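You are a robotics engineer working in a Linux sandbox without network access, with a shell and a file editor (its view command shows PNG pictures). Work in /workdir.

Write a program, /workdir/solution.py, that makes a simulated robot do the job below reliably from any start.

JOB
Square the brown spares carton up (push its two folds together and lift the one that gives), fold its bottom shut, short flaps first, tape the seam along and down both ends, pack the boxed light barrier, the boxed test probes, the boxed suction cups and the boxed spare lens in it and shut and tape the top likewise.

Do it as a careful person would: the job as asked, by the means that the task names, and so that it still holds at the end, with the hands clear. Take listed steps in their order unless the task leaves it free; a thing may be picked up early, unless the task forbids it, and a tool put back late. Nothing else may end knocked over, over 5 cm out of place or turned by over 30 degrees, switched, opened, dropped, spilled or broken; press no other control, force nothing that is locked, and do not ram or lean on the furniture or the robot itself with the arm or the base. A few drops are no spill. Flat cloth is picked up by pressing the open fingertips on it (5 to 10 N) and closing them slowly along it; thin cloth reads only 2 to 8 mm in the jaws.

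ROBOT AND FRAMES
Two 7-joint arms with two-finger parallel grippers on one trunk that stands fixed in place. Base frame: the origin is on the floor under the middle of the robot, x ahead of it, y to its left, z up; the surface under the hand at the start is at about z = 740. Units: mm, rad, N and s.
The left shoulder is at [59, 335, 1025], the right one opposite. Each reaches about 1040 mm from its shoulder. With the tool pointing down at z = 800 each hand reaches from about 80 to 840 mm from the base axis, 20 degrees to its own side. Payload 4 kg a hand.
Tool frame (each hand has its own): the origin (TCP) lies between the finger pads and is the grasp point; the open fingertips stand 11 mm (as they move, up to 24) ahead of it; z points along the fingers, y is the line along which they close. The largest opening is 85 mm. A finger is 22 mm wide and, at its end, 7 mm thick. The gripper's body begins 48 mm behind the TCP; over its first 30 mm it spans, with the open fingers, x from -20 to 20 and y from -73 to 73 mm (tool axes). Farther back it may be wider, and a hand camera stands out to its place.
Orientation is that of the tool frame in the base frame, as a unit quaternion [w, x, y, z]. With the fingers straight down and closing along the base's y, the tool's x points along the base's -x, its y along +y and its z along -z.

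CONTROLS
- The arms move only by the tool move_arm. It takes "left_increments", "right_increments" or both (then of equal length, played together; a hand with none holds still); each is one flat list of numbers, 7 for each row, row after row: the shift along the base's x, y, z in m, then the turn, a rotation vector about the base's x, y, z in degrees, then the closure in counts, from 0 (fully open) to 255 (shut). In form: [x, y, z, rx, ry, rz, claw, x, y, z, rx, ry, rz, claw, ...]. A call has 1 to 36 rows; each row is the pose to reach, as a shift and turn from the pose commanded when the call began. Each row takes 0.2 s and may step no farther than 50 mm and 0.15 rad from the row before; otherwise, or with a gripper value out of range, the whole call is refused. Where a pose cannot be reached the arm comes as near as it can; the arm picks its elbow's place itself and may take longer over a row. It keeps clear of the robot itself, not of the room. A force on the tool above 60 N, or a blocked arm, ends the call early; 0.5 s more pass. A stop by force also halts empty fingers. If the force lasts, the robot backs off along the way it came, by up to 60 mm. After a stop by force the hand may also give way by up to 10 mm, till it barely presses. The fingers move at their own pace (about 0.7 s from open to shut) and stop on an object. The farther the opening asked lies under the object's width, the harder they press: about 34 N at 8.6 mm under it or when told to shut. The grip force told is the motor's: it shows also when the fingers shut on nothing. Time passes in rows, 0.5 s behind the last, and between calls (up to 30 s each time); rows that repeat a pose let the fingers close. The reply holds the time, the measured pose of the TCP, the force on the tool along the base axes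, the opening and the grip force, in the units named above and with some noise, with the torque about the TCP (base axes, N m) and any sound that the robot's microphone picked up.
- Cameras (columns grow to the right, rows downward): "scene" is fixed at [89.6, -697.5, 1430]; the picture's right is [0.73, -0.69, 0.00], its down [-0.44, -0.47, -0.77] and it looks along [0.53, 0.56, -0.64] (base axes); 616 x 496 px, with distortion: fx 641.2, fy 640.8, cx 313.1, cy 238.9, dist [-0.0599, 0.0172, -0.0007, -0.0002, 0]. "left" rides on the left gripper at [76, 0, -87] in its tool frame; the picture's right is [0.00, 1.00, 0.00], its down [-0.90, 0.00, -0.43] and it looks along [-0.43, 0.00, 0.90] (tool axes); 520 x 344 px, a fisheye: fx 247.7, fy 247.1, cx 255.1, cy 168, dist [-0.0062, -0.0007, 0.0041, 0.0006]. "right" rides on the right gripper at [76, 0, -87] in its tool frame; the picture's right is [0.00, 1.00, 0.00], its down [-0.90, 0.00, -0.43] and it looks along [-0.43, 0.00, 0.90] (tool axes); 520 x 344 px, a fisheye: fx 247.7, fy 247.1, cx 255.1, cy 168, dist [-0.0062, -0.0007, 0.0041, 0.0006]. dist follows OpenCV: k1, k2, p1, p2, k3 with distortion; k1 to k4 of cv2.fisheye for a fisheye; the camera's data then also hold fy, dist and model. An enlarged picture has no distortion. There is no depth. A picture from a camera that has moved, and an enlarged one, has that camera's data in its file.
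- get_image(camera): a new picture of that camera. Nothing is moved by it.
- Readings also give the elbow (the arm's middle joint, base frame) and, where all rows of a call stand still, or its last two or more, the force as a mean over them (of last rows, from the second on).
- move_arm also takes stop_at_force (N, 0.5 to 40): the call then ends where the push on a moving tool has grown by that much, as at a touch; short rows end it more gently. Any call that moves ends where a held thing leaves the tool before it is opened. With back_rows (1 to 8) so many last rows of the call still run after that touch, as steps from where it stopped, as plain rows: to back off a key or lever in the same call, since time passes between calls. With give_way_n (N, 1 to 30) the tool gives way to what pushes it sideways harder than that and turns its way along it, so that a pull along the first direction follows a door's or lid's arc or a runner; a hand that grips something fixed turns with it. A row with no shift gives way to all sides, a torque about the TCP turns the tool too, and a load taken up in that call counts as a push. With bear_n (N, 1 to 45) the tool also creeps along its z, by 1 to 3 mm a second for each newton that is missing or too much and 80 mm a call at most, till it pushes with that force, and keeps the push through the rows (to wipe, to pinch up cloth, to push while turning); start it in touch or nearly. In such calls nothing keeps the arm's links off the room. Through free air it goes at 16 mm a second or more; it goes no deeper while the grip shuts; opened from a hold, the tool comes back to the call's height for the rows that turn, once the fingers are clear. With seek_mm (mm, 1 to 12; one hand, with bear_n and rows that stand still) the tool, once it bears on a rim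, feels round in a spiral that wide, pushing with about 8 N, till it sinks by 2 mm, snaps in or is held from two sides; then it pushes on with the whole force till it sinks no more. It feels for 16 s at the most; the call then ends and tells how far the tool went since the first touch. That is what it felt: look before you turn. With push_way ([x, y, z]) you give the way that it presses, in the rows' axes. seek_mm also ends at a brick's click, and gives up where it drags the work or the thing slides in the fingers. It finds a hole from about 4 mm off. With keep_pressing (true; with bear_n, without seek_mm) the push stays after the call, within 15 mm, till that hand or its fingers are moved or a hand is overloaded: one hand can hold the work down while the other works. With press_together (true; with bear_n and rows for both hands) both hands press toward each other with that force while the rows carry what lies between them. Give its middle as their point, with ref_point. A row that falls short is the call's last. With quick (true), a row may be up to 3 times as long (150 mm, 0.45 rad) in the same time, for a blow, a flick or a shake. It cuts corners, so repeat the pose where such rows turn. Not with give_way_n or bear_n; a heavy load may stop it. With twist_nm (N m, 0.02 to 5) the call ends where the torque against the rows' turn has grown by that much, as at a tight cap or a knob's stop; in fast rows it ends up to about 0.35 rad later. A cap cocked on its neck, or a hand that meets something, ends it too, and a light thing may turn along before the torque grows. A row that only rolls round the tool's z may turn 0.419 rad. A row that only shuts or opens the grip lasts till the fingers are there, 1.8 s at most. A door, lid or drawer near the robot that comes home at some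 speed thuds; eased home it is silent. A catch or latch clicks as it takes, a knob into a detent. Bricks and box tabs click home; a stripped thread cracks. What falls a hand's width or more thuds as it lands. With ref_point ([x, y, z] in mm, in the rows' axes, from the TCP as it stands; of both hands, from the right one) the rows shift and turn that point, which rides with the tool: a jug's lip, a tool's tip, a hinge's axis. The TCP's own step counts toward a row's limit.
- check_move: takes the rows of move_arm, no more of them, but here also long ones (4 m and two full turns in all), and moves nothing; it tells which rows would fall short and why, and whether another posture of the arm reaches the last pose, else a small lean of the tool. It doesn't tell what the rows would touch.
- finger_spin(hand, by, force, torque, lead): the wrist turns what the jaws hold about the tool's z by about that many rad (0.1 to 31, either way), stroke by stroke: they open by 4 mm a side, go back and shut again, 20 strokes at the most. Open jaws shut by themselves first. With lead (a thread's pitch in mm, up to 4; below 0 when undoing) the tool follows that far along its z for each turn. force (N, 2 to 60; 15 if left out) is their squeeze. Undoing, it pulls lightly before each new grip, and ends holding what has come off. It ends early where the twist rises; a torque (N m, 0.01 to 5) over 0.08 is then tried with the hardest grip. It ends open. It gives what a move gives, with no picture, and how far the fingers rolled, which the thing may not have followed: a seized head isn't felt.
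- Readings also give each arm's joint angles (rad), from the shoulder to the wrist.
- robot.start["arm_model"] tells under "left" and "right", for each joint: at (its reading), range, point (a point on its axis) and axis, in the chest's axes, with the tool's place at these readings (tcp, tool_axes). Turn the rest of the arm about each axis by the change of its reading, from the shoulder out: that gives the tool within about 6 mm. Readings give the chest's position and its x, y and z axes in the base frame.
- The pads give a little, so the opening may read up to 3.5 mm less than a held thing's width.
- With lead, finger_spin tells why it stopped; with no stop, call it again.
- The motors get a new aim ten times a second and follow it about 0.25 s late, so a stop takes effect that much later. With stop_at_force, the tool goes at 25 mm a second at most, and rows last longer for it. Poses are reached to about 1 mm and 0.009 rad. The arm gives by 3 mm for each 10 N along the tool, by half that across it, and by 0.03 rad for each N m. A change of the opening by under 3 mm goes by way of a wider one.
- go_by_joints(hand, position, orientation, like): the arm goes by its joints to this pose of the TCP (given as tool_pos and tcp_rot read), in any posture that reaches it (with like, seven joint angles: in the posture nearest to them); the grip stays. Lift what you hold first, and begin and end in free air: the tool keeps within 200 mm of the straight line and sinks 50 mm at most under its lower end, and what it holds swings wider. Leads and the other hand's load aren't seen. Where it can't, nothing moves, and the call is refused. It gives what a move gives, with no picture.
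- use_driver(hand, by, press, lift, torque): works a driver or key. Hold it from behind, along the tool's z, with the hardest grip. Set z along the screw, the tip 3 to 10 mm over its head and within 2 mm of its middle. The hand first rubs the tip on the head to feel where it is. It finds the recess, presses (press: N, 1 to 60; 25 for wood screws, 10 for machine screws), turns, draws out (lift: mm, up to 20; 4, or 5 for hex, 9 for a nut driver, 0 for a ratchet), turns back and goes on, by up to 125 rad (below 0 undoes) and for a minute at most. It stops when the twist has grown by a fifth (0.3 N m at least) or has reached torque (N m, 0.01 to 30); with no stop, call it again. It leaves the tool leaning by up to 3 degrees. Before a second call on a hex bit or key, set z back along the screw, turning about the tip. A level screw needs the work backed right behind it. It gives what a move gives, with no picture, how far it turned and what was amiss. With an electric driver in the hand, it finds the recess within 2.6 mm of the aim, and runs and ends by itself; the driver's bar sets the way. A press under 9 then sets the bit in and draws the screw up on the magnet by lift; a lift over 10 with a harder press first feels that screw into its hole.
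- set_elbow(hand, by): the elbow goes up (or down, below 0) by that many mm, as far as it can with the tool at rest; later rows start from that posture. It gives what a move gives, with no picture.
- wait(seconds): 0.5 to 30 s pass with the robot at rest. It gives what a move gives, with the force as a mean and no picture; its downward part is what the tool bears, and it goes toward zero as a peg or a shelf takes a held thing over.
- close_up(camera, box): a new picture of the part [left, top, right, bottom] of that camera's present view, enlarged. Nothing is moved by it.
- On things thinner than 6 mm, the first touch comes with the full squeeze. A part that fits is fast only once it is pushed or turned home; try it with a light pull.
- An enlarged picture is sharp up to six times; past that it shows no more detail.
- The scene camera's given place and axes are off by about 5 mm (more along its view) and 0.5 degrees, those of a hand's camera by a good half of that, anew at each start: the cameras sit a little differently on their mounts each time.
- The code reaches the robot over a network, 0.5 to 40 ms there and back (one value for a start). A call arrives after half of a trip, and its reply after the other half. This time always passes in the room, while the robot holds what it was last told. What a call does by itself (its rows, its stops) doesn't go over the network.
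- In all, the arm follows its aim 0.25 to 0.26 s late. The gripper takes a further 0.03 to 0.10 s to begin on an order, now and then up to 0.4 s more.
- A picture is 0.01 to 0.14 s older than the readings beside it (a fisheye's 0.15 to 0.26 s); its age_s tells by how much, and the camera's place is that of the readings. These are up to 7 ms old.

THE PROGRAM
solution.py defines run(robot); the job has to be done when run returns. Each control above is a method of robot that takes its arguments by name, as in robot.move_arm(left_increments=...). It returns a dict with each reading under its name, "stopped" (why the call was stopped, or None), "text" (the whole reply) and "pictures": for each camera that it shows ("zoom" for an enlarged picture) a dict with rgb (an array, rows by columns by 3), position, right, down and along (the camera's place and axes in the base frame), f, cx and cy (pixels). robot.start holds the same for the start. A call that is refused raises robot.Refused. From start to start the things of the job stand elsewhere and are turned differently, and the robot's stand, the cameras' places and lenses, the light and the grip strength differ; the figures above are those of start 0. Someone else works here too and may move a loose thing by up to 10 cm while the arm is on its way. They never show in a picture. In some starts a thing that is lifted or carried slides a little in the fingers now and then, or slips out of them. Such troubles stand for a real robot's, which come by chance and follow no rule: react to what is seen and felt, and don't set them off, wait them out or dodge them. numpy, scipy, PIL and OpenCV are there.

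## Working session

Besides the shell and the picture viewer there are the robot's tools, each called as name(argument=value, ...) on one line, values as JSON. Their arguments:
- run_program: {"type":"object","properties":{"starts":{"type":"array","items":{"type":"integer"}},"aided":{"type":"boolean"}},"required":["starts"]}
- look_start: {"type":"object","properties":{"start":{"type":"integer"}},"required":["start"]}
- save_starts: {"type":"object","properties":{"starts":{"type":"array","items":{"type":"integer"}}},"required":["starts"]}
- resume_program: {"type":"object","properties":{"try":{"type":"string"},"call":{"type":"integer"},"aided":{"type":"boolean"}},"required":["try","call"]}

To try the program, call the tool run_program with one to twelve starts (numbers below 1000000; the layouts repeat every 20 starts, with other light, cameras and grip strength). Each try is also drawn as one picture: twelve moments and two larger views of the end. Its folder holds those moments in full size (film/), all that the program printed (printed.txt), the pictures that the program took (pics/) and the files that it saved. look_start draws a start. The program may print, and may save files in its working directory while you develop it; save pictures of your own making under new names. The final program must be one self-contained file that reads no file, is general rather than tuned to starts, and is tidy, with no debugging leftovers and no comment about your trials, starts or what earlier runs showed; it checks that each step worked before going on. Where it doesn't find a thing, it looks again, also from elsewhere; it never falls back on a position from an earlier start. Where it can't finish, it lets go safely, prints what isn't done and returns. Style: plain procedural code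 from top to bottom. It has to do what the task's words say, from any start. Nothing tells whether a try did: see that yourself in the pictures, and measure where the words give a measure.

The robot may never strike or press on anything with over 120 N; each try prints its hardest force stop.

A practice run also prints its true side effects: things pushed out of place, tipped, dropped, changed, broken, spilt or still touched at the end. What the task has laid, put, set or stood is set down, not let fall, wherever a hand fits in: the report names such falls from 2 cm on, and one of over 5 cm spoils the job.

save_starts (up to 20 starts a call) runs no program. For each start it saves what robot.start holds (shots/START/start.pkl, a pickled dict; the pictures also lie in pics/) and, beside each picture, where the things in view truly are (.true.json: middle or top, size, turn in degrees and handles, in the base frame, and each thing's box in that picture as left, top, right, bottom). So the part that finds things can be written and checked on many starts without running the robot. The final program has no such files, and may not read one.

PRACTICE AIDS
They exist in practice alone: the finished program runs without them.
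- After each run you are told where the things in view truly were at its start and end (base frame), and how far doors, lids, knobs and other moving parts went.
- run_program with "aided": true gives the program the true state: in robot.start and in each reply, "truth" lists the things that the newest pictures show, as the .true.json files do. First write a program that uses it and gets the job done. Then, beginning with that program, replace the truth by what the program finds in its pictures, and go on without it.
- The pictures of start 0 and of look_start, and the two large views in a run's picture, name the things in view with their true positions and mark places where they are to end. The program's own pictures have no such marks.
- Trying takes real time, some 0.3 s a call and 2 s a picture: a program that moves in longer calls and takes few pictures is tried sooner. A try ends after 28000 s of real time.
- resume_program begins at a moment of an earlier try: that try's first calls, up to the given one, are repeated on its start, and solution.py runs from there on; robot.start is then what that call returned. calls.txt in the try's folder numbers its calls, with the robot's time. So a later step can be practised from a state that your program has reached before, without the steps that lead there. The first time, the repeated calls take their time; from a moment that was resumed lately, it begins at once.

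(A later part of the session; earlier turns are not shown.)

```bash
cd /workdir; ls; wc -l prog/*.py; cat mk.sh; cat prog/a_core.py
```

```text
__pycache__
ed.py
mk.sh
mock.py
mont.py
pics
prog
res.sh
runs
shots
solution.py
src
start0
sum.sh
t.py
u.py
v
variant.cnt
  355 prog/a_core.py
  254 prog/b_vision.py
  726 prog/c_steps.py
   19 prog/x1.py
   15 prog/x2.py
   66 prog/z_dev.py
 1435 total
#!/bin/bash
# usage: mk.sh file...   -> concatenates prog/ files into solution.py
cd /workdir/prog; cat "$@" > ../solution.py; python3 -m py_compile ../solution.py
"""Squares the brown spares carton up, tapes its bottom, packs four boxes and tapes its top.

Poses are 4 x 4 matrices in mm. A carton's frame has its origin in the middle of the walls,
y along the seam (to the robot's left), x away from the robot and z up.
"""

from types import SimpleNamespace

import cv2
import numpy as np
from scipy.optimize import minimize
from scipy.spatial.transform import Rotation

X, Y, Z = np.eye(3)
BASE = np.eye(4)
HANDS = ("left", "right")
TABLE = 740.0

rig = SimpleNamespace(robot=None, reply=None, aim={}, claw={}, camera_error={}, sounds=[])


class Failure(Exception):
    """A step did not work."""


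class OutOfReach(Failure):
    """An arm can't take a pose."""


# ---------------------------------------------------------------- geometry

def unit(vector):
    vector = np.asarray(vector, float)
    return vector / np.linalg.norm(vector)


def sin(degrees):
    return np.sin(np.radians(degrees))


def cos(degrees):
    return np.cos(np.radians(degrees))


def at(x=0.0, y=0.0, z=0.0):
    pose = np.eye(4)
    pose[:3, 3] = x, y, z
    return pose


def rotated(rotation):
    pose = np.eye(4)
    pose[:3, :3] = rotation
    return pose


def turn(axis, degrees):
    return rotated(cv2.Rodrigues(unit(axis) * np.radians(degrees))[0])


def aimed(fingers, camera):
    """The tool's orientation with the fingers along one direction, the camera toward another."""
    z = unit(fingers)
    x = unit(camera - z * np.dot(camera, z))
    return rotated(np.c_[x, np.cross(z, x), z])


def spot(pose):
    return pose[:3, 3].copy()


def heading(pose):
    return np.degrees(np.arctan2(pose[1, 0], pose[0, 0]))


def apart(first, second):
    return np.linalg.norm(spot(first) - spot(second))


def wrapped(degrees, period=360):
    return (degrees + period / 2) % period - period / 2


def placed(pose, points):
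    return np.asarray(points, float) @ pose[:3, :3].T + pose[:3, 3]


def rotation_between(first, second):
    return Rotation.from_matrix(second[:3, :3] @ first[:3, :3].T).as_rotvec()


def blend(first, second, share):
    rotation = Rotation.from_rotvec(share * rotation_between(first, second)).as_matrix()
    return at(*(spot(first) + share * (spot(second) - spot(first)))) @ rotated(rotation @ first[:3, :3])


def sweep(first, last, step):
    return np.linspace(first, last, int(np.ceil(abs(last - first) / step)) + 1)


# ---------------------------------------------------------------- the arms

def measured(hand):
    w, x, y, z = rig.reply[hand + "_tcp_rot"]
    return at(*rig.reply[hand + "_tool_pos"]) @ rotated(Rotation.from_quat([x, y, z, w]).as_matrix())


def force(hand):
    return np.array(rig.reply[hand + "_wrist_force"])


def opening(hand):
    return rig.reply[hand + "_grip_width"]


def set_opening(hand, width):
    """The fingers go to this width (mm) during the hand's next move."""
    rig.claw[hand] = int(np.clip(round(3 * (85 - width)), 0, 255))


def take_reply(reply):
    rig.reply = reply
    for line in reply["text"].splitlines():
        if line.startswith("heard:"):
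            rig.sounds += [sound.strip() for sound in line[6:].split(",")]


def connect(robot):
    rig.robot, rig.reply, rig.sounds = robot, robot.start, []
    for hand in HANDS:
        rig.aim[hand], rig.camera_error[hand] = measured(hand), np.zeros(3)
        set_opening(hand, opening(hand))


def rows_between(first, second, step, swing):
    """Rows (a pose for each hand) that lead from one set of poses to another."""
    count = 1
    for hand in second:
        angle = np.linalg.norm(rotation_between(first[hand], second[hand]))
        count = max(count, int(np.ceil(max(apart(first[hand], second[hand]) / step, angle / swing) - 1e-6)))
    return [{hand: blend(first[hand], second[hand], k / count) for hand in second}
            for k in range(1, count + 1)]


def send_rows(rows, options):
    """Plays up to 36 rows and returns how many of them were reached."""
    increments = {}
    for hand in rows[0]:
        start = rig.aim[hand]
        increments[hand + "_increments"] = [
            float(value) for row in rows
            for value in (*(spot(row[hand]) - spot(start)) / 1000,
                          *np.degrees(rotation_between(start, row[hand])), rig.claw[hand])]
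    take_reply(rig.robot.move_arm(**increments, **options))
    stop = rig.reply["stopped"] or "".join(
        line for line in rig.reply["text"].splitlines() if "out of reach" in line)
    for hand in HANDS if rig.reply["stopped"] else rows[0]:
        rig.aim[hand] = measured(hand) if stop else rows[-1][hand]
    if stop: log('   stop:', stop[:170], 'F', force('left'), force('right'))  #dev
    return (int(stop.split("row ")[1].split()[0].strip(":,")) - 1, stop) if stop else (len(rows), "")


def move(left=None, right=None, frame=BASE, step=45.0, swing=0.14, touch=None):
    """Moves the hands together through poses given in a frame.

    step is the length of a row in mm, one for all poses or one for each. With touch (N) the
    move ends where the hand meets that force; whether it did is returned.
    """
    paths = {hand: np.reshape(poses, (-1, 4, 4))
             for hand, poses in zip(HANDS, (left, right)) if poses is not None}
    count = max(len(path) for path in paths.values())
    rows, last = [], rig.aim
    for index, length in enumerate(np.broadcast_to(step, count)):
        goal = {hand: frame @ path[min(index, len(path) - 1)] for hand, path in paths.items()}
        rows += rows_between(last, goal, length, swing)
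        last = goal
    setbacks, before = 0, dict(rig.aim)
    while rows:
        reached, stop = send_rows(rows[:36], {"stop_at_force": touch} if touch else {})
        rows = rows[reached:]
        if "as much as was asked" in stop:
            return True
        if stop:
            setbacks += 1
            if setbacks > 2 or not ("left the tool" in stop or "out of reach" in stop):
                raise (OutOfReach if "out of reach" in stop else Failure)(stop)
            rows = [before | row for row in rows]
            rows = rows_between(rig.aim, rows[0], 45.0, 0.14) + rows[1:]
    return False


def move_one(hand, poses, **options):
    return move(**{hand: poses}, **options)


def loosen(*hands):
    """Opens fingers a little during their next move, so that what they press on does not count as held."""
    for hand in hands:
        rig.claw[hand] = max(rig.claw[hand] - 12, 0)


def grip(hand, width):
    set_opening(hand, width)
    move_one(hand, rig.aim[hand])


def press(hand, way, wanted, softness, unloaded=0.0):
    """Shifts a hand along a way until it pushes with the wanted force; softness is in mm for each N."""
    start = rig.aim[hand]
    for _ in range(6):
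        missing = wanted + (force(hand) - unloaded) @ way
        if abs(missing) < 0.25 * wanted:
            return spot(rig.aim[hand]) - spot(start)
        move_one(hand, [at(*way * np.clip(missing * softness, -4, 4)) @ rig.aim[hand]] * 3)
        log('   press', hand, missing, force(hand))  #dev
    raise Failure(f"the {hand} hand finds nothing to press on")


def raise_elbow(hand, by=400):
    take_reply(rig.robot.set_elbow(hand=hand, by=by))
    if "out of reach" in rig.reply["text"]:
        rig.aim[hand] = measured(hand)


# The left arm's joints with all readings zero; the right arm is its mirror image.
JOINT_POINTS = np.array([[60, 330, 896.5], [60, 335.4, 1024.9], [60, 341.8, 1235.3], [60, 335.4, 1445.6],
                         [60, 329, 1654.1], [60, 328.9, 1760], [60, 328.7, 1927.4]])
JOINT_AXES = np.array([-Z, Y, Z, Y, Z, Y, Z])
UPPER_ARM, FOREARM = 421.0, 314.0


def side_of(hand):
    return 1 if hand == "left" else -1


def forward_kinematics(hand, angles):
    """The tool's pose, and each joint's point and axis."""
    side = side_of(hand)
    chain, points, axes = np.eye(4), [], []
    for point, axis, angle in zip(JOINT_POINTS * (1, side, 1), JOINT_AXES * (side, 1, side), angles):
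        points.append(placed(chain, point))
        axes.append(chain[:3, :3] @ axis)
        chain = chain @ at(*point) @ turn(axis, np.degrees(angle)) @ at(*-point)
    return chain @ at(60, 328.7 * side, 2069.5) @ turn(Z, 180), np.array(points), np.array(axes)


def joints_after(hand, poses):
    """The joint angles that the arm would have after these poses, were there no limits."""
    angles = np.array(rig.reply[hand + "_joint angles"])
    last = rig.aim
    for pose in poses:
        for row in rows_between(last, {hand: pose}, 40.0, 0.15):
            for _ in range(2):
                tool, points, axes = forward_kinematics(hand, angles)
                error = np.r_[(spot(row[hand]) - spot(tool)) / 300, rotation_between(tool, row[hand])]
                jacobian = np.r_[np.cross(axes, spot(tool) - points).T / 300, axes.T]
                angles += jacobian.T @ np.linalg.solve(jacobian @ jacobian.T + 0.003 * np.eye(6), error)
        last = {hand: pose}
    return angles


def roll_needed(hand, goal):
    """The roll about the fingers that leads to the goal within the last joint's range, and that joint's angle there."""
    start = rig.aim[hand]
    swing = Rotation.align_vectors([goal[:3, 2]], [start[:3, 2]])[0].as_matrix() @ start[:3, :3]
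    roll = np.degrees(np.arctan2(goal[:3, 0] @ swing[:, 1], goal[:3, 0] @ swing[:, 0]))
    last_joint = np.degrees(joints_after(hand, [at(*spot(goal)) @ rotated(swing)])[6])
    wanted = wrapped(last_joint + side_of(hand) * roll)
    now = np.degrees(rig.reply[hand + "_joint angles"][6])
    return side_of(hand) * (np.clip(now + wanted - last_joint, -168, 168) - now), wanted


def travel(left=None, right=None, frame=BASE):
    """Takes the hands through free air to any orientation: first a roll, then a straight move."""
    goals = {hand: frame @ pose for hand, pose in zip(HANDS, (left, right)) if pose is not None}
    rolls = {hand: roll_needed(hand, goal)[0] for hand, goal in goals.items()}
    count = int(np.ceil(max(abs(roll) for roll in rolls.values()) / 23))
    if count > 2:
        move(**{hand: [rig.aim[hand] @ turn(Z, roll * k / count) for k in range(1, count + 1)]
                for hand, roll in rolls.items()}, swing=0.41)
    move(**goals)


def from_shoulder(hand, pose):
    """Where the wrist is, seen from the shoulder."""
    return placed(pose, (0, 0, -309)) - JOINT_POINTS[1] * (1, side_of(hand), 1)


def elbow_swing(hand):
    """How far the elbow is swung outward from its highest place, in degrees."""
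    way = unit(from_shoulder(hand, measured(hand)))
    up = unit(Z - way * way[2])
    elbow = rig.reply[hand + "_elbow"] - JOINT_POINTS[1] * (1, side_of(hand), 1)
    return np.degrees(np.arctan2(elbow @ np.cross(up, way) * side_of(hand), elbow @ up))


def wrist_bend(hand, pose):
    """The least angle between the forearm and the fingers that a pose allows."""
    wrist = from_shoulder(hand, pose)
    span = np.linalg.norm(wrist)
    at_wrist = np.arccos(np.clip((span ** 2 + FOREARM ** 2 - UPPER_ARM ** 2) / (2 * span * FOREARM), -1, 1))
    return np.degrees(np.arccos(wrist @ pose[:3, 2] / span) - at_wrist)


def within_reach(hand, pose):
    """The pose, shifted on its level if the arm would have to stretch, fold or bend too far."""
    wrist = from_shoulder(hand, pose)
    nearest, farthest = np.sqrt(np.maximum(np.array([275, 722]) ** 2 - wrist[2] ** 2, 1))
    radius = np.hypot(*wrist[:2])
    for allowed in sweep(np.clip(radius, nearest, farthest), nearest, 8):
        shifted = at(*wrist[:2] * (allowed / radius - 1)) @ pose
        if wrist_bend(hand, shifted) < 107:
            break
    return shifted


def aloft(hand, pose):
    """The pose, lifted to where the hand clears everything on the table."""
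    return within_reach(hand, at(z=max(1040 - spot(pose)[2], 0)) @ pose)


def fly(left=None, right=None):
    """Takes the hands up, across and down to their goals."""
    goals = {hand: pose for hand, pose in zip(HANDS, (left, right)) if pose is not None}
    if any(apart(rig.aim[hand], goal) > 30 or np.linalg.norm(rotation_between(rig.aim[hand], goal)) > 0.5
           for hand, goal in goals.items()):
        if any(spot(rig.aim[hand])[2] < 1030 for hand in goals):
            move(**{hand: aloft(hand, rig.aim[hand]) for hand in goals})
        travel(**{hand: aloft(hand, goal) for hand, goal in goals.items()})
    if any(not np.allclose(rig.aim[hand], goal, atol=1e-3) for hand, goal in goals.items()):
        move(**goals)


def park(*hands):
    """Takes hands out of the way."""
    places = {"left": at(430, 280, 1120) @ aimed(-Z, Y), "right": at(430, -520, 1120) @ aimed(-Z, X)}
    fly(**{hand: places[hand] for hand in hands})
    for hand in hands:
        untwist(hand)


def untwist(hand):
    """Brings an arm that has wound itself up back to its plain posture."""
    if abs(elbow_swing(hand)) > 30:
        raise_elbow(hand)
    angles = rig.reply[hand + "_joint angles"]
    if angles[1] < -0.1 or abs(angles[2]) > 1.7 or abs(angles[4]) > 1.7 or angles[5] < 0:
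        joints('untwist ' + hand)  #dev
        pose = at(430, 300 if hand == "left" else -480, 1150) @ aimed(-Z, X)
        travel(**{hand: pose})
        x, y, z, w = Rotation.from_matrix(pose[:3, :3]).as_quat()
        take_reply(rig.robot.go_by_joints(hand=hand, position=spot(pose).tolist(), orientation=[w, x, y, z],
                                          like=[0, 0.2, 0, 1.2, 0, 1.7, 0]))
        rig.aim[hand] = measured(hand)
        joints('untwisted t%.0f' % rig.reply['clock'])  #dev
```

```bash
cd /workdir; cat prog/b_vision.py
```

```text
# ---------------------------------------------------------------- seeing

# A thing's frame lies on the table under its middle. Its shape is a list of convex parts.
MAP_CORNER, MAP_CELLS, CELL = np.array([100.0, -840.0]), (200, 340), 4.0
FINGER_ROW = 185


def block(length, width, height, x=0.0, y=0.0, bottom=0.0):
    return np.array([(x + a * length / 2, y + b * width / 2, z)
                     for a in (-1, 1) for b in (-1, 1) for z in (bottom, height)])


def colour_masks(rgb):
    """Tells the pixels apart by their colour, taking the teal table as the reference."""
    red, green, blue = np.log(cv2.GaussianBlur(np.float32(rgb), (0, 0), 0.6) + 4).transpose(2, 0, 1)
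    red, blue, light = red - green, blue - green, green - 5.1
    teal = (red < -0.25) & (abs(blue) < 0.14) & (light > -1)
    if teal.sum() > 3000:
        red, blue, light = [layer - np.median(layer[teal]) for layer in (red, blue, light)]
        red -= 0.42
    grey = (abs(red) < 0.17) & (abs(blue) < 0.13)
    dark = (grey & (light < -0.55)) | (light < -2.3)
    dark[FINGER_ROW:] |= grown(grown(dark[FINGER_ROW:], -2), 11) > 0
    orange = (red > 0.25) & (blue < -0.6) & (light > -0.9)
    masks = {"table": (red < -0.22) & (abs(blue) < 0.15),
             "brown": (red > 0.04) & (red > -0.3 * blue) & (red - blue > 0.25) & ~orange,
             "orange": orange,
             "red": (red > 0.55) & (blue > -0.4),
             "print": (red > 0.36) & (blue > -0.35),
             "blue": blue > 0.18,
             "yellow": (blue < -0.35) & (red > -0.14) & (red < -0.3 * blue),
             "green": (blue < -0.2) & (red < -0.14),
             "white": grey,
             "seen": True}
    return {name: mask & ~dark for name, mask in masks.items()}


def view_of(hand, picture):
    axes = np.array([picture["right"], picture["down"], picture["along"]])
    position = np.array(picture["position"]) + measured(hand)[:3, :3] @ rig.camera_error[hand]
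    return SimpleNamespace(picture=picture, axes=axes, position=position, masks=colour_masks(picture["rgb"]))


def from_above(view, names, height, corner=MAP_CORNER, cells=MAP_CELLS, cell=CELL):
    """Colour masks of a fisheye's view as maps of a level plane: columns along x, rows along y."""
    xs, ys = np.meshgrid(*[corner[axis] + cell * np.arange(cells[axis]) for axis in (0, 1)])
    rays = (np.stack([xs, ys, np.full_like(xs, height)], -1) - view.position) @ view.axes.T
    radius = np.hypot(rays[..., 0], rays[..., 1]) + 1e-9
    angle = np.minimum(np.arctan2(radius, rays[..., 2]), 1.4)
    picture = view.picture
    scale = angle * np.polyval([*picture["dist"][::-1], 1], angle ** 2) / radius
    columns = np.float32(picture["f"] * scale * rays[..., 0] + picture["cx"])
    rows = np.float32(picture["fy"] * scale * rays[..., 1] + picture["cy"])
    return [cv2.remap(np.float32(view.masks[name]), columns, rows, cv2.INTER_LINEAR) for name in names]


def steepness(view):
    """A map of how steeply a view looks down on the table, 1 at the most."""
    offsets = map_points(np.ones(MAP_CELLS[::-1])) - view.position[:2]
    drop = view.position[2] - TABLE
    return (drop / np.hypot(drop, np.hypot(*offsets.T))).reshape(MAP_CELLS[::-1])


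def map_points(mask):
    return MAP_CORNER + CELL * np.argwhere(mask)[:, ::-1]


def filled(outlines, corner=MAP_CORNER, cells=MAP_CELLS, cell=CELL):
    """A map on which the convex hulls of some sets of points are filled."""
    canvas = np.zeros(cells[::-1], np.uint8)
    for points in outlines:
        hull = cv2.convexHull(np.int32(np.round((points[:, :2] - corner) / cell * 16)))
        cv2.fillConvexPoly(canvas, hull, 1, shift=4)
    return canvas


def grown(mask, cells):
    size = 2 * abs(int(cells)) + 1
    disc = cv2.getStructuringElement(cv2.MORPH_ELLIPSE, (size, size))
    return (cv2.dilate if cells > 0 else cv2.erode)(np.uint8(mask), disc)


def search(views, colour, parts, region):
    """The pose within a region of the map at which a thing's outline matches its colour best."""
    height = TABLE + max(part[:, 2].max() for part in parts)
    own, table, seen = np.sum([np.float32(steepness(view) ** 8) * from_above(view, (colour, "table", "seen"), height)
                               for view in views], axis=0)
    own, table = own / np.maximum(seen, 0.005), table / np.maximum(seen, 0.005)
    reach = int(max(np.hypot(part[:, 0], part[:, 1]).max() for part in parts) / CELL) + 6
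    best, pose = -1.0, None
    for yaw in range(-180, 180, 10):
        inside = filled([placed(turn(Z, yaw), part) for part in parts], -reach * CELL, (2 * reach + 1,) * 2)
        around = grown(inside, 6) - grown(inside, 1)
        match = (cv2.filter2D(own, -1, np.float32(inside / inside.sum() - around / around.sum()))
                 * cv2.filter2D(table, -1, np.float32(around / around.sum())) * region)
        row, column = np.unravel_index(match.argmax(), match.shape)
        if match[row, column] > best:
            best, pose = match[row, column], at(*(MAP_CORNER + CELL * np.array([column, row])), TABLE) @ turn(Z, yaw)
    return pose


def fit(view, colour, shape, guess, form=()):
    """Fits a thing's silhouette to a view, starting from a guess at its pose.

    shape gives the thing's parts; its arguments, if any, are fitted too, starting from form.
    The answer's quality, from 0 to 1, tells how well the silhouette's edge follows the colour's.
    """
    height = TABLE + max(part[:, 2].max() for part in shape(*form))

    def pose_at(values):
        return at(*values[:2]) @ guess @ turn(Z, values[2])

    def silhouette(values):
        rays = [placed(pose_at(values), part) - view.position for part in shape(*values[3:])]
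        return [view.position + ray * (height - view.position[2]) / ray[:, 2:] for ray in rays]

    values = np.array([0.0, 0.0, 0.0, *form])
    extent = np.vstack(silhouette(values))[:, :2]
    cell = max(np.ptp(extent, axis=0).max() / 300, 0.5)
    window = extent.min(0) - 60, tuple(np.int32((np.ptp(extent, axis=0) + 120) / cell)), cell
    own, table, seen = from_above(view, (colour, "table", "seen"), height, *window)
    weight = own - table - 0.25 * (seen - own - table)
    for spread in (10, 2):
        values = minimize(lambda values: -cv2.sumElems(weight * filled(silhouette(values), *window))[0], values,
                          method="Nelder-Mead",
                          options={"initial_simplex": np.r_[[values], values + spread * np.eye(len(values))],
                                   "xatol": 0.15, "fatol": np.inf}).x
    inside = filled(silhouette(values), *window)
    near, far = np.array([0.008, 0.033]) * np.linalg.norm(spot(guess) - view.position) / cell
    inner, outer = grown(inside, -near) - grown(inside, -far), grown(inside, far) - grown(inside, near)
    quality = (own * inner).sum() / max((seen * inner).sum(), 0.6 * inner.sum(), 1) - (own * outer).sum() / max(outer.sum(), 1)
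    return SimpleNamespace(pose=pose_at(values), form=values[3:], quality=quality)


def share_of(view, colour, part, pose):
    """How much of a part's top shows a colour."""
    window = spot(pose)[:2] - 200, (200, 200), 2.0
    mask, = from_above(view, [colour], spot(pose)[2] + part[:, 2].max(), *window)
    return mask[filled([placed(pose, part)], *window) > 0].mean()


def flat_carton():
    return [block(241, 337, 8)]


def lying_carton(angle):
    """The carton on a long wall, its short walls at an angle to the table."""
    return [np.r_[block(242, 205, 0, y=70 * cos(angle)),
                  block(242, 205, 0, y=-70 * cos(angle)) + (6 + 140 * abs(sin(angle))) * Z]]


def standing_carton(height):
    def shape(angle):
        return [np.vstack([block(0, 205, height, side * 72.5 * sin(angle), side * 70 * cos(angle)) for side in (1, -1)])]
    return shape


def half_shut_carton(middle):
    """The standing carton with its short flaps down and its long flaps up."""
    return lambda: [block(145, 205, middle + 49), *[block(3, 198, middle + 121, side * 71) for side in (1, -1)]]


def tape_gun():
    """The gun's red parts: the hub of its roll, and its handle."""
    hub = np.array([(35.5 + 35.5 * cos(angle), 10.8 + 35.5 * sin(angle), 55) for angle in range(0, 360, 15)])
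    return [hub, block(128, 21, 42, -88, -17, 16)]


# ---------------------------------------------------------------- finding things

CAMERA = at(76, 0, -87) @ turn(Y, -11.5)


def eye(point, distance, camera, gaze=-Z):
    """The tool's pose that has a point in the middle of the view that the fingers leave free."""
    return at(*point) @ aimed(gaze, camera) @ at(z=-distance) @ np.linalg.inv(CAMERA)


def go_to_look(**goals):
    """Takes hands as near to their viewpoints as they come."""
    try:
        fly(**{hand: within_reach(hand, goal) for hand, goal in goals.items()})
    except OutOfReach:
        pass


def snapshot(hand):
    take_reply(rig.robot.wait(seconds=0.5))
    return view_of(hand, rig.robot.get_image(camera=hand)["pictures"][hand])


def survey(hands, shift=0):
    """Views of the table from high above."""
    views = []
    for hand in hands:
        set_opening(hand, 85)
    for x, tilt in ((390, 0), (530, 25)):
        go_to_look(**{hand: at(x, (170 if hand == "left" else -400) + shift, 1130) @ turn(Y, -tilt) @ aimed(-Z, X)
                      for hand in hands})
        views += [snapshot(hand) for hand in hands]
    return views


def refit(view, thing):
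    """Updates a thing's pose from a view if it is seen well there."""
    found = fit(view, thing.colour, thing.shape, thing.pose, thing.form)
    dev_fit(thing, found, view)  #dev
    if found.quality > 0.5:
        thing.pose, thing.form = found.pose, found.form
    return found.quality > 0.5


def seek(views, thing):
    """Sets a thing's pose to its best match in some views; of two like ends, the one nearer its old turn."""
    pose = search(views, thing.colour, thing.shape(*thing.form), bench.region)
    reversed_ = thing is not bench.gun and abs(wrapped(heading(pose) - heading(thing.pose))) > 90
    thing.pose = pose @ turn(Z, 180 * reversed_)


def locate(hand, thing, viewpoint):
    """Looks at a thing from a viewpoint, a function of its pose, until it is seen where it was expected."""
    shifts = [0, -150 * side_of(hand), 100 * side_of(hand)]
    for _ in range(7):
        go_to_look(**{hand: viewpoint(thing.pose)})
        view, expected = snapshot(hand), thing.pose
        if not refit(view, thing):
            seek([view], thing)
            if not refit(view, thing):
                if not shifts:
                    break
                thing.pose = expected
                seek(survey([hand], shifts.pop(0)), thing)
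                continue
        if apart(thing.pose, expected) < 25 and abs(wrapped(heading(thing.pose) - heading(expected))) < 15:
            return view
    raise Failure(f"the {thing.name} is not found")


def calibrate(hand, thing):
    """Finds how far a hand's camera sits from its given place by looking at one thing from two sides."""
    top = max(part[:, 2].max() for part in thing.shape()) * Z
    for _ in range(3):
        equations, places = [], []
        for camera in (-Y, Y):
            locate(hand, thing, lambda pose: eye(spot(pose) + top, 240, camera))
            equations.append(np.c_[np.eye(2), -measured(hand)[:2, :2]])
            places.append(spot(thing.pose)[:2])
        error = np.linalg.lstsq(np.vstack(equations), np.hstack(places), rcond=None)[0][2:]
        log('   calibrated', hand, error)  #dev
        if np.abs(error).max() < 10:
            rig.camera_error[hand] = np.r_[error, 0]
            return
```

```bash
cd /workdir; sed -n 1,420p prog/c_steps.py
```

```text
# ---------------------------------------------------------------- the bench and the plan

bench = SimpleNamespace()

UPSIDE_DOWN, UPRIGHT, ON_SIDE = 121.5, 54.0, 73.0


def new_box(name, colour, size, along, floor, lean, offset):
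    """A box, its place in the carton (along the seam, and how high) and how it is held."""
    return SimpleNamespace(name="boxed " + name, colour=colour, size=size, shape=lambda: [block(*size)], form=(),
                           pose=BASE, along=along, floor=floor, lean=lean, offset=offset)


def footprint(thing):
    return filled([placed(thing.pose, part) for part in thing.shape(*thing.form)])


def find_things():
    bench.boxes = [new_box("light barrier", "blue", (90, 46, 32), -47, 7.5, 25, 14),
                   new_box("test probes", "yellow", (70, 42, 26), 42, 7.5, 0, -12),
                   new_box("suction cups", "green", (80, 40, 34), -47, 39.5, 25, 14),
                   new_box("spare lens", "white", (66, 48, 40), 42, 33.5, 0, -12)]
    bench.gun = SimpleNamespace(name="tape gun", colour="red", shape=tape_gun, form=(), pose=BASE)
    bench.carton = SimpleNamespace(name="carton", colour="brown", shape=flat_carton, form=(), pose=BASE)
    bench.held = {}

    views = [view_of(hand, rig.reply["pictures"][hand]) for hand in HANDS]
    move(**{hand: at(z=1130 - spot(rig.aim[hand])[2]) @ rig.aim[hand] for hand in HANDS})
    for hand in HANDS:
        untwist(hand)
    views += survey(HANDS)
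    free = grown(grown(np.max([from_above(view, ["table"], TABLE)[0] for view in views], axis=0) > 0.5, -2), 2)
    _, labels, stats, _ = cv2.connectedComponentsWithStats(free)
    free = labels == 1 + stats[1:, cv2.CC_STAT_AREA].argmax()
    bench.region = filled([map_points(free)])
    for thing in (bench.gun, bench.carton, *bench.boxes):
        seek(views, thing)
        dev_fit(thing, SimpleNamespace(pose=thing.pose, form=(), quality=9), None)  #dev
    calibrate("right", bench.gun)
    movable = filled([placed(bench.gun.pose, part) for part in GUN_OUTLINE])
    for thing in (bench.carton, *bench.boxes):
        movable |= footprint(thing)
    bench.free = grown(grown(free | (grown(movable, 6) & bench.region), 2), -2)
    calibrate("left", min(bench.boxes, key=lambda box: apart(box.pose, at(430, 150, TABLE))))
    park("left")
    look_at_flat()
    plan_places()


def look_at_flat():
    """Finds the flat carton, its frame turned so that the printed wall, over the fold that gives, is on the right."""
    carton = bench.carton
    set_opening("right", 85)
    view = locate("right", carton, lambda pose: eye(spot(pose), 380 + 140 * abs(sin(heading(pose))), X))
    left, right = [share_of(view, "print", block(60, 110, 10, y=y), carton.pose) for y in (70, -70)]
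    log('   print', round(left, 3), round(right, 3))  #dev
    carton.pose = carton.pose @ turn(Z, 180 * (left > right))


def plan_places():
    """Chooses where the carton is turned flat, squared up, tipped and taped, clear of the gun and of what stands behind."""
    gun_side = spot(bench.gun.pose)[1] + 69
    square_y, work_y = max(gun_side + 295, -190), max(gun_side + 200, -190)
    taken = map_points(bench.free == 0)
    behind = taken[(taken[:, 0] > 560) & (taken[:, 1] > square_y - 240) & (taken[:, 1] < square_y + 100)]
    bench.depth = behind[:, 0].min()
    bench.turning = at(min(bench.depth - 225, 470), max(gun_side + 225, square_y - 70), TABLE)
    bench.squaring = at(min(bench.depth - 140, 470), square_y - 70, TABLE)
    bench.tipping = at(482, work_y, TABLE)
    bench.taping = at(450, work_y, TABLE) @ turn(Z, 10)
    log('   plan', bench.depth, *[spot(p)[:2] for p in (bench.turning, bench.squaring, bench.taping)])  #dev


def slides():
    """The poses through which the flat carton is slid to the place where it is squared up."""
    yaw = heading(bench.carton.pose)
    if abs(yaw) < 25:
        return [bench.carton.pose, bench.squaring]
    return [bench.carton.pose, *[bench.turning @ turn(Z, angle) for angle in sweep(yaw, 0, 45)], bench.squaring]


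def work_area():
    """The map of where the carton and the hands come down to the height of the boxes."""
    poses = slides()
    outlines = [np.r_[placed(blend(first, second, share), block(280, 380, 0))]
                for first, second in zip(poses[1:], poses[2:]) for share in (0, 0.25, 0.5, 0.75)]
    outlines += [np.r_[placed(poses[0], block(236, 332, 0)), placed(poses[1], block(280, 380, 0))],
                 placed(bench.squaring, block(280, 440, 0, y=20)), placed(bench.squaring, block(60, 330, 0, y=165)),
                 placed(bench.tipping, block(290, 340, 0)), placed(bench.taping, block(290, 346, 0))]
    return filled(outlines)


# ---------------------------------------------------------------- the boxes

HAND_OUTLINE = np.array([(97, 0, -82), (97, 0, -115), (-53, 0, -82), (-53, 0, -122), (0, 73, -60), (0, -73, -60),
                         (77, 48, -140), (77, -48, -140), (-40, 0, -160)])


def box_grasp(box):
    """The left tool's pose in a box's frame; the camera is toward the frame's -x."""
    return at(box.offset, 0, box.size[2] + 3) @ aimed((-sin(box.lean), 0, -cos(box.lean)), -X)


def handier_end(box, pose):
    """Of a box's two like frames, the one from which the left hand takes it more easily."""
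    def trouble(pose):
        tool = pose @ box_grasp(box)
        outline = placed(tool, HAND_OUTLINE)
        in_carton = (np.abs(placed(np.linalg.inv(bench.carton.pose), outline))[:, :2] < (88, 118)).all(axis=1).any()
        reach = np.linalg.norm(from_shoulder("left", at(z=40) @ tool))
        last_joint = abs(roll_needed("left", within_reach("left", tool))[1])
        return (abs(reach - 520) / 200 + last_joint / 180 + 2 * (last_joint > 165) + 3 * (not 270 < reach < 725)
                + 2 * (outline[:, 0].max() > bench.depth + 30) + 5 * (in_carton and bench.carton.shape is not flat_carton))
    return min((pose, pose @ turn(Z, 180)), key=trouble)


def holds_box(box):
    return abs(opening("left") - box.size[1] + 1) < 4


def take_box(box):
    """Picks a box up with the left hand."""
    for _ in range(4):
        set_opening("left", 85)
        locate("left", box, lambda pose: at(z=95) @ handier_end(box, pose) @ box_grasp(box))
        grasp = min((pose @ box_grasp(box) for pose in (box.pose, box.pose @ turn(Z, 180))),
                    key=lambda tool: np.linalg.norm(rotation_between(rig.aim["left"], tool)))
        box.pose = grasp @ np.linalg.inv(box_grasp(box))
        set_opening("left", box.size[1] + 18)
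        move(at(z=32) @ grasp, step=25)
        move(grasp, step=5, touch=6)
        if apart(rig.aim["left"], grasp) < 7:
            grip("left", box.size[1] - 7)
            state('gripped')  #dev
            if holds_box(box):
                bench.held["left"] = box
                move(at(z=50) @ grasp, step=17)
                if holds_box(box):
                    return
                del bench.held["left"]
        set_opening("left", box.size[1] + 18)
        move([rig.aim["left"]] * 2 + [at(z=95) @ grasp], step=25)
    raise Failure(f"the {box.name} can't be picked up")


def release_box(box):
    grip("left", box.size[1] + 9)
    box.pose = at(z=TABLE - spot(rig.aim["left"] @ np.linalg.inv(box_grasp(box)))[2]) @ rig.aim["left"] @ np.linalg.inv(box_grasp(box))
    del bench.held["left"]


def free_place(box, avoided):
    """The nearest place on the table with room for a box and the fingers round it."""
    taken = (bench.free == 0) | (avoided > 0)
    for other in bench.boxes:
        if other is not box:
            taken |= footprint(other) > 0
    room = cv2.distanceTransform(np.uint8(~taken), cv2.DIST_L2, 5)[~taken] * CELL
    points = map_points(~taken)
    reach = np.linalg.norm(points - JOINT_POINTS[1, :2], axis=1)
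    cost = (np.linalg.norm(points - spot(box.pose)[:2], axis=1) + 30 * np.maximum(box.size[0] / 2 + 22 - room, 0)
            + 10 * np.maximum(np.abs(reach - 480) - 150, 0))
    log('   room', room[cost.argmin()], points[cost.argmin()])  #dev
    return at(*points[cost.argmin()], TABLE) @ rotated(box.pose[:3, :3])


def put_box_down(box, place):
    goal = place @ box_grasp(box)
    move([within_reach("left", at(z=90) @ pose) for pose in (box.pose @ box_grasp(box), goal)] + [at(z=20) @ goal], step=35)
    move(at(z=-6) @ goal, step=5, touch=4)
    release_box(box)
    move([at(z=40) @ goal, within_reach("left", at(z=95) @ goal)], step=[15, 45])
    state('put down')  #dev


def clear_work_area():
    area = work_area()
    for box in bench.boxes:
        if (grown(footprint(box), 1) & area).any():
            park("right")
            take_box(box)
            put_box_down(box, free_place(box, area))
    dev_map(area)  #dev


# ---------------------------------------------------------------- squaring the carton up

def slide(start, goal):
    """Presses on the flat carton with both hands and slides it from one pose to another."""
    between = at(*spot(start)) @ turn(Z, -wrapped(heading(goal) - heading(start)) / 2)
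    pads = {"left": at(0, 95, 7) @ aimed((0, -sin(30), -cos(30)), -Y) @ at(11, 0, -20),
            "right": at(0, -95, 10) @ aimed(-Z, X) @ at(z=-20)}
    for hand in HANDS:
        set_opening(hand, 50)
    above = {hand: at(z=25) @ between @ pad for hand, pad in pads.items()}
    if all(apart(rig.aim[hand], above[hand]) < 100 for hand in HANDS):
        move(**above, step=30)
    else:
        fly(**above)
    paths = {}
    for hand, pad in pads.items():
        path = [blend(start, goal, share) @ np.linalg.inv(start) @ between @ pad for share in sweep(0, 1, 0.1)]
        paths[hand] = path + [at(z=27) @ path[-1]]
    move(**paths, step=[7] + [22] * 10 + [9])


def bring_carton():
    for _ in range(4):
        clear_work_area()
        if spot(rig.aim["left"])[1] < 200:
            park("left")
        planned = bench.carton.pose
        look_at_flat()
        if apart(bench.carton.pose, bench.squaring) < 12 and abs(heading(bench.carton.pose)) < 4:
            return
        if apart(bench.carton.pose, planned) < 10:
            poses = slides()
            for start, goal in zip(poses, poses[1:]):
                slide(start, goal)
            bench.carton.pose = bench.squaring
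    raise Failure("the flat carton does not slide")


def left_on_fold(angle, squeeze):
    """The left fingers' sides against the left fold, leaning away as the carton rises to an angle."""
    lean = np.clip(0.68 * (angle - 45), 5, 34)
    return (at(0, 100 - squeeze + min(angle / 30, 3), 2 + 11 * sin(lean)) @ turn(X, -lean)
            @ at(0, 11, 20) @ aimed(-Z, Y))


def rising_fold(angle, radius=140.0):
    return np.array([0, -100 - radius * cos(angle), 3 + radius * sin(angle)])


def right_on_fold(angle, squeeze):
    """The right fingers' sides against the rising fold; toward the end one finger comes over the roof."""
    depth = np.interp(angle, [0, 45], [7, 10])
    tip = rising_fold(angle) + (-27.5, squeeze - min(angle / 20, 3), -depth)
    return (at(*tip) @ turn(Z, np.interp(angle, [70, 95], [0, 45]))
            @ turn(X, -np.interp(angle, [25, 45], [8, 0]))
            @ turn(Y, -np.interp(angle, [45, 70], [0, 24])) @ aimed(-Z, -Y) @ at(11, -27.5, -20))


def open_carton(flat, squeeze):
    """Pushes the folds together, lifts the right one and bends the carton past square so that it stays."""
    def both_on_folds(stages):
        move([left_on_fold(*stage) for stage in stages], [right_on_fold(*stage) for stage in stages], floor)

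    floor = flat @ at(0, 70, 0)
    left, right = left_on_fold(2.4, -15), right_on_fold(2.4, -15)
    for hand in HANDS:
        set_opening(hand, 47)
    fly(floor @ at(z=130) @ left, floor @ at(z=130) @ right)
    for hand in HANDS:
        raise_elbow(hand)
    move([at(z=15) @ left, left], [at(z=15) @ right, right], floor, step=[45, 8])

    stages = [(2.4, reach) for reach in (*np.linspace(-8, squeeze, 7), squeeze, squeeze, squeeze)]
    angles = np.r_[sweep(2.4, 6, 0.9)[1:], sweep(6, 12, 1.5)[1:], sweep(12, 45, 3)[1:]]
    stages += zip(angles, np.interp(angles, [6, 12, 25, 45], [squeeze, 14, 5, 1.5]))
    both_on_folds(stages)
    state('45')  #dev
    loosen(*HANDS)
    if (force("left") - force("right")) @ flat[:3, 1] / 2 > 13:
        both_on_folds([(angle, -3) for angle in (25, 12, 2.4)] + [(2.4, -15)])
        return False
    both_on_folds([(angle, np.interp(angle, [45, 92], [1.5, 0])) for angle in sweep(45, 95, 3)[1:]])
    state('95')  #dev

    left, right = left_on_fold(95, 0), right_on_fold(95, 0)
    stages = [(95, 5), (95, 11), (95, 17)] + [(95, 19)] * 3
    stages += [(angle, np.interp(angle, [110, 134], [19, 14])) for angle in sweep(95, 134, 4.5)]
    stages += [(angle, np.interp(angle, [80, 100, 134], [5, 10, 14])) for angle in sweep(134, 80, 6)]
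    path = [at(*(rising_fold(angle) - rising_fold(95) - depth * Z)) @ right for angle, depth in stages]
    path += [at(0, -15, 15) @ path[-1], at(0, -90, 150) @ path[-1]]
    away = [left] * 4 + [at(0, 25, 20) @ left] + [at(0, 25 + 25 * k, 20 + 34 * k) @ left for k in range(1, 6)]
    loosen(*HANDS)
    move(away, path, floor)
    return True


def square_up():
    carton = bench.carton
    for squeeze in (27, 29, 29):
        bring_carton()
        if open_carton(carton.pose, squeeze):
            break
    else:
        raise Failure("the carton does not open")
    carton.pose, carton.shape, carton.form = carton.pose @ at(0, 54, 0), lying_carton, (77,)
    set_opening("left", 85)
    locate("left", carton, lambda pose: pose @ eye((0, 0, 70), 390, Y, (0, -sin(30), -cos(30))))
    if not 55 < carton.form[0] < 110:
        raise Failure("the carton does not stay open")
    lying = carton.pose @ at(z=3 + 70 * sin(carton.form[0]))
    tipped, standing = [place @ at(z=UPSIDE_DOWN) for place in (bench.tipping, bench.taping)]
    reach_for_ends(lying)
    carry(lying, tipped, (12, 0, 12), tip=90)
    carry(tipped, standing, (0, 0, 10), skew=6)
    leave_ends(standing)
    carton.pose = bench.taping


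# ---------------------------------------------------------------- turning the carton over

def on_end_walls(poses, tilt, gap, skew=0.0):
    """Both hands' paths with the fingertips a gap away from the short walls.

    tilt turns the hands about the seam's direction; skew turns each with its wall about the vertical.
    """
    return [[pose @ turn(Y, tilt) @ at(0, side * (103 + gap), 0) @ turn(Z, skew)
             @ aimed((0, -side, -1), side * Y) @ at(11, 0, -20) for pose in poses] for side in (1, -1)]


def reach_for_ends(carton):
    for hand in HANDS:
        set_opening(hand, 44)
    fly(*[path[0] for path in on_end_walls([at(z=1030 - spot(carton)[2]) @ carton], 0, 50)])
    for hand in HANDS:
        raise_elbow(hand)
    move(*on_end_walls([at(z=35) @ carton], 0, 35))


def leave_ends(carton):
    move(*on_end_walls([at(z=50) @ carton, at(z=1050 - spot(carton)[2]) @ carton], 0, 45))


def carry(carton, goal, grasp, tip=0, skew=0.0):
    """Takes the carton between the hands and sets it down elsewhere, tipped away from the robot.

    carton and goal are upright frames in its middle before and after; grasp is the point
    between the hands, in the first of them.
    """
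    def hands(poses, gap, skew=0.0):
        return on_end_walls([pose @ at(*grasp) for pose in poses], -tip / 2, gap, skew)

    def check_squeeze():
        if (force("left") - force("right")) @ carton[:3, 1] / 2 < 5:
            raise Failure("the carton is not between the hands")

    for hand in HANDS:
        set_opening(hand, 44)
    move(*[near + shut for near, shut in zip(hands([carton], 22), hands([carton], -10))], step=[45, 5])
    state('squeezed')  #dev
    check_squeeze()
    height = 900 if tip else spot(carton)[2] + 10
    lifted, over = [at(z=height - spot(pose)[2]) @ pose for pose in (carton, goal)]
    path = [lifted] + [blend(lifted, over, share) @ turn(Y, tip * share) for share in sweep(0, 1, 1 / 12 if tip else 0.2)[1:]]
    steps = [20] + [45] * (len(path) - 1) + [20, 5]
    path += [at(z=lift) @ goal @ turn(Y, tip) for lift in (8, -2)]
    move(*hands(path, -10, skew), step=steps)
    state('down')  #dev
    check_squeeze()
    for hand in HANDS:
        set_opening(hand, 48)
    move(*hands(path[-1:], 22, skew), step=6)


def look_down_on_carton(height):
    """Finds the standing carton, whose top is at a height over the table, with the right hand's camera."""
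    carton = bench.carton
    carton.shape, carton.form = standing_carton(height), (90,)
    set_opening("right", 85)
    return locate("right", carton, lambda pose: pose @ eye(height * Z, 235, X))


def turn_over():
    carton = bench.carton
    look_down_on_carton(UPSIDE_DOWN + LID)
    upside_down, on_side, upright = [bench.tipping @ at(z=middle) for middle in (UPSIDE_DOWN, ON_SIDE, UPRIGHT)]
    reach_for_ends(carton.pose @ at(z=UPSIDE_DOWN))
    carry(carton.pose @ at(z=UPSIDE_DOWN), upside_down, (0, 0, 0))
    carry(upside_down, on_side, (-20, 0, 0), tip=90)
    carry(on_side, upright, (-26, 0, 15), tip=90)
    carry(upright, bench.taping @ at(z=UPRIGHT), (0, 0, 26))
    leave_ends(bench.taping @ at(z=UPRIGHT))
    carton.pose = bench.taping


# ---------------------------------------------------------------- packing

def look_into_carton():
    carton = bench.carton
    carton.shape, carton.form = standing_carton(UPRIGHT + 121), (90,)
    set_opening("left", 85)
    return locate("left", carton, lambda pose: pose @ eye((UPRIGHT + 121) * Z, 280, -Y, (0, -0.05, -1)))


def place_in_carton(box):
    return bench.carton.pose @ at(0, box.along, box.floor) @ turn(Z, 90)


def lower_into_carton(box):
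    """Sets the held box down on its place in the carton; if it meets something on the way, it is lifted out again."""
    goal = place_in_carton(box) @ box_grasp(box)
    inward = at(*bench.carton.pose[:3, 1] * (16 if box.lean else 0))
    entry = at(z=UPRIGHT + 140 - box.floor) @ inward @ goal
    fly(entry)
    state('entry')  #dev
    if not holds_box(box):
        return False
    move([at(z=30) @ inward @ goal, at(z=14) @ goal, at(z=-8) @ goal], step=5, touch=4)
    short = spot(rig.aim["left"])[2] - spot(goal)[2]
    log('   short', round(short, 1))  #dev
    state('set', 'left')  #dev
    if short < 12:
        release_box(box)
    move([at(z=25) @ rig.aim["left"], at(z=20) @ entry], step=[8, 20])
    return short < 12


def pack():
    park("right")
    look_into_carton()
    for box in bench.boxes:
        take_box(box)
        if not lower_into_carton(box):
            raise Failure(f"the {box.name} does not go in")
```

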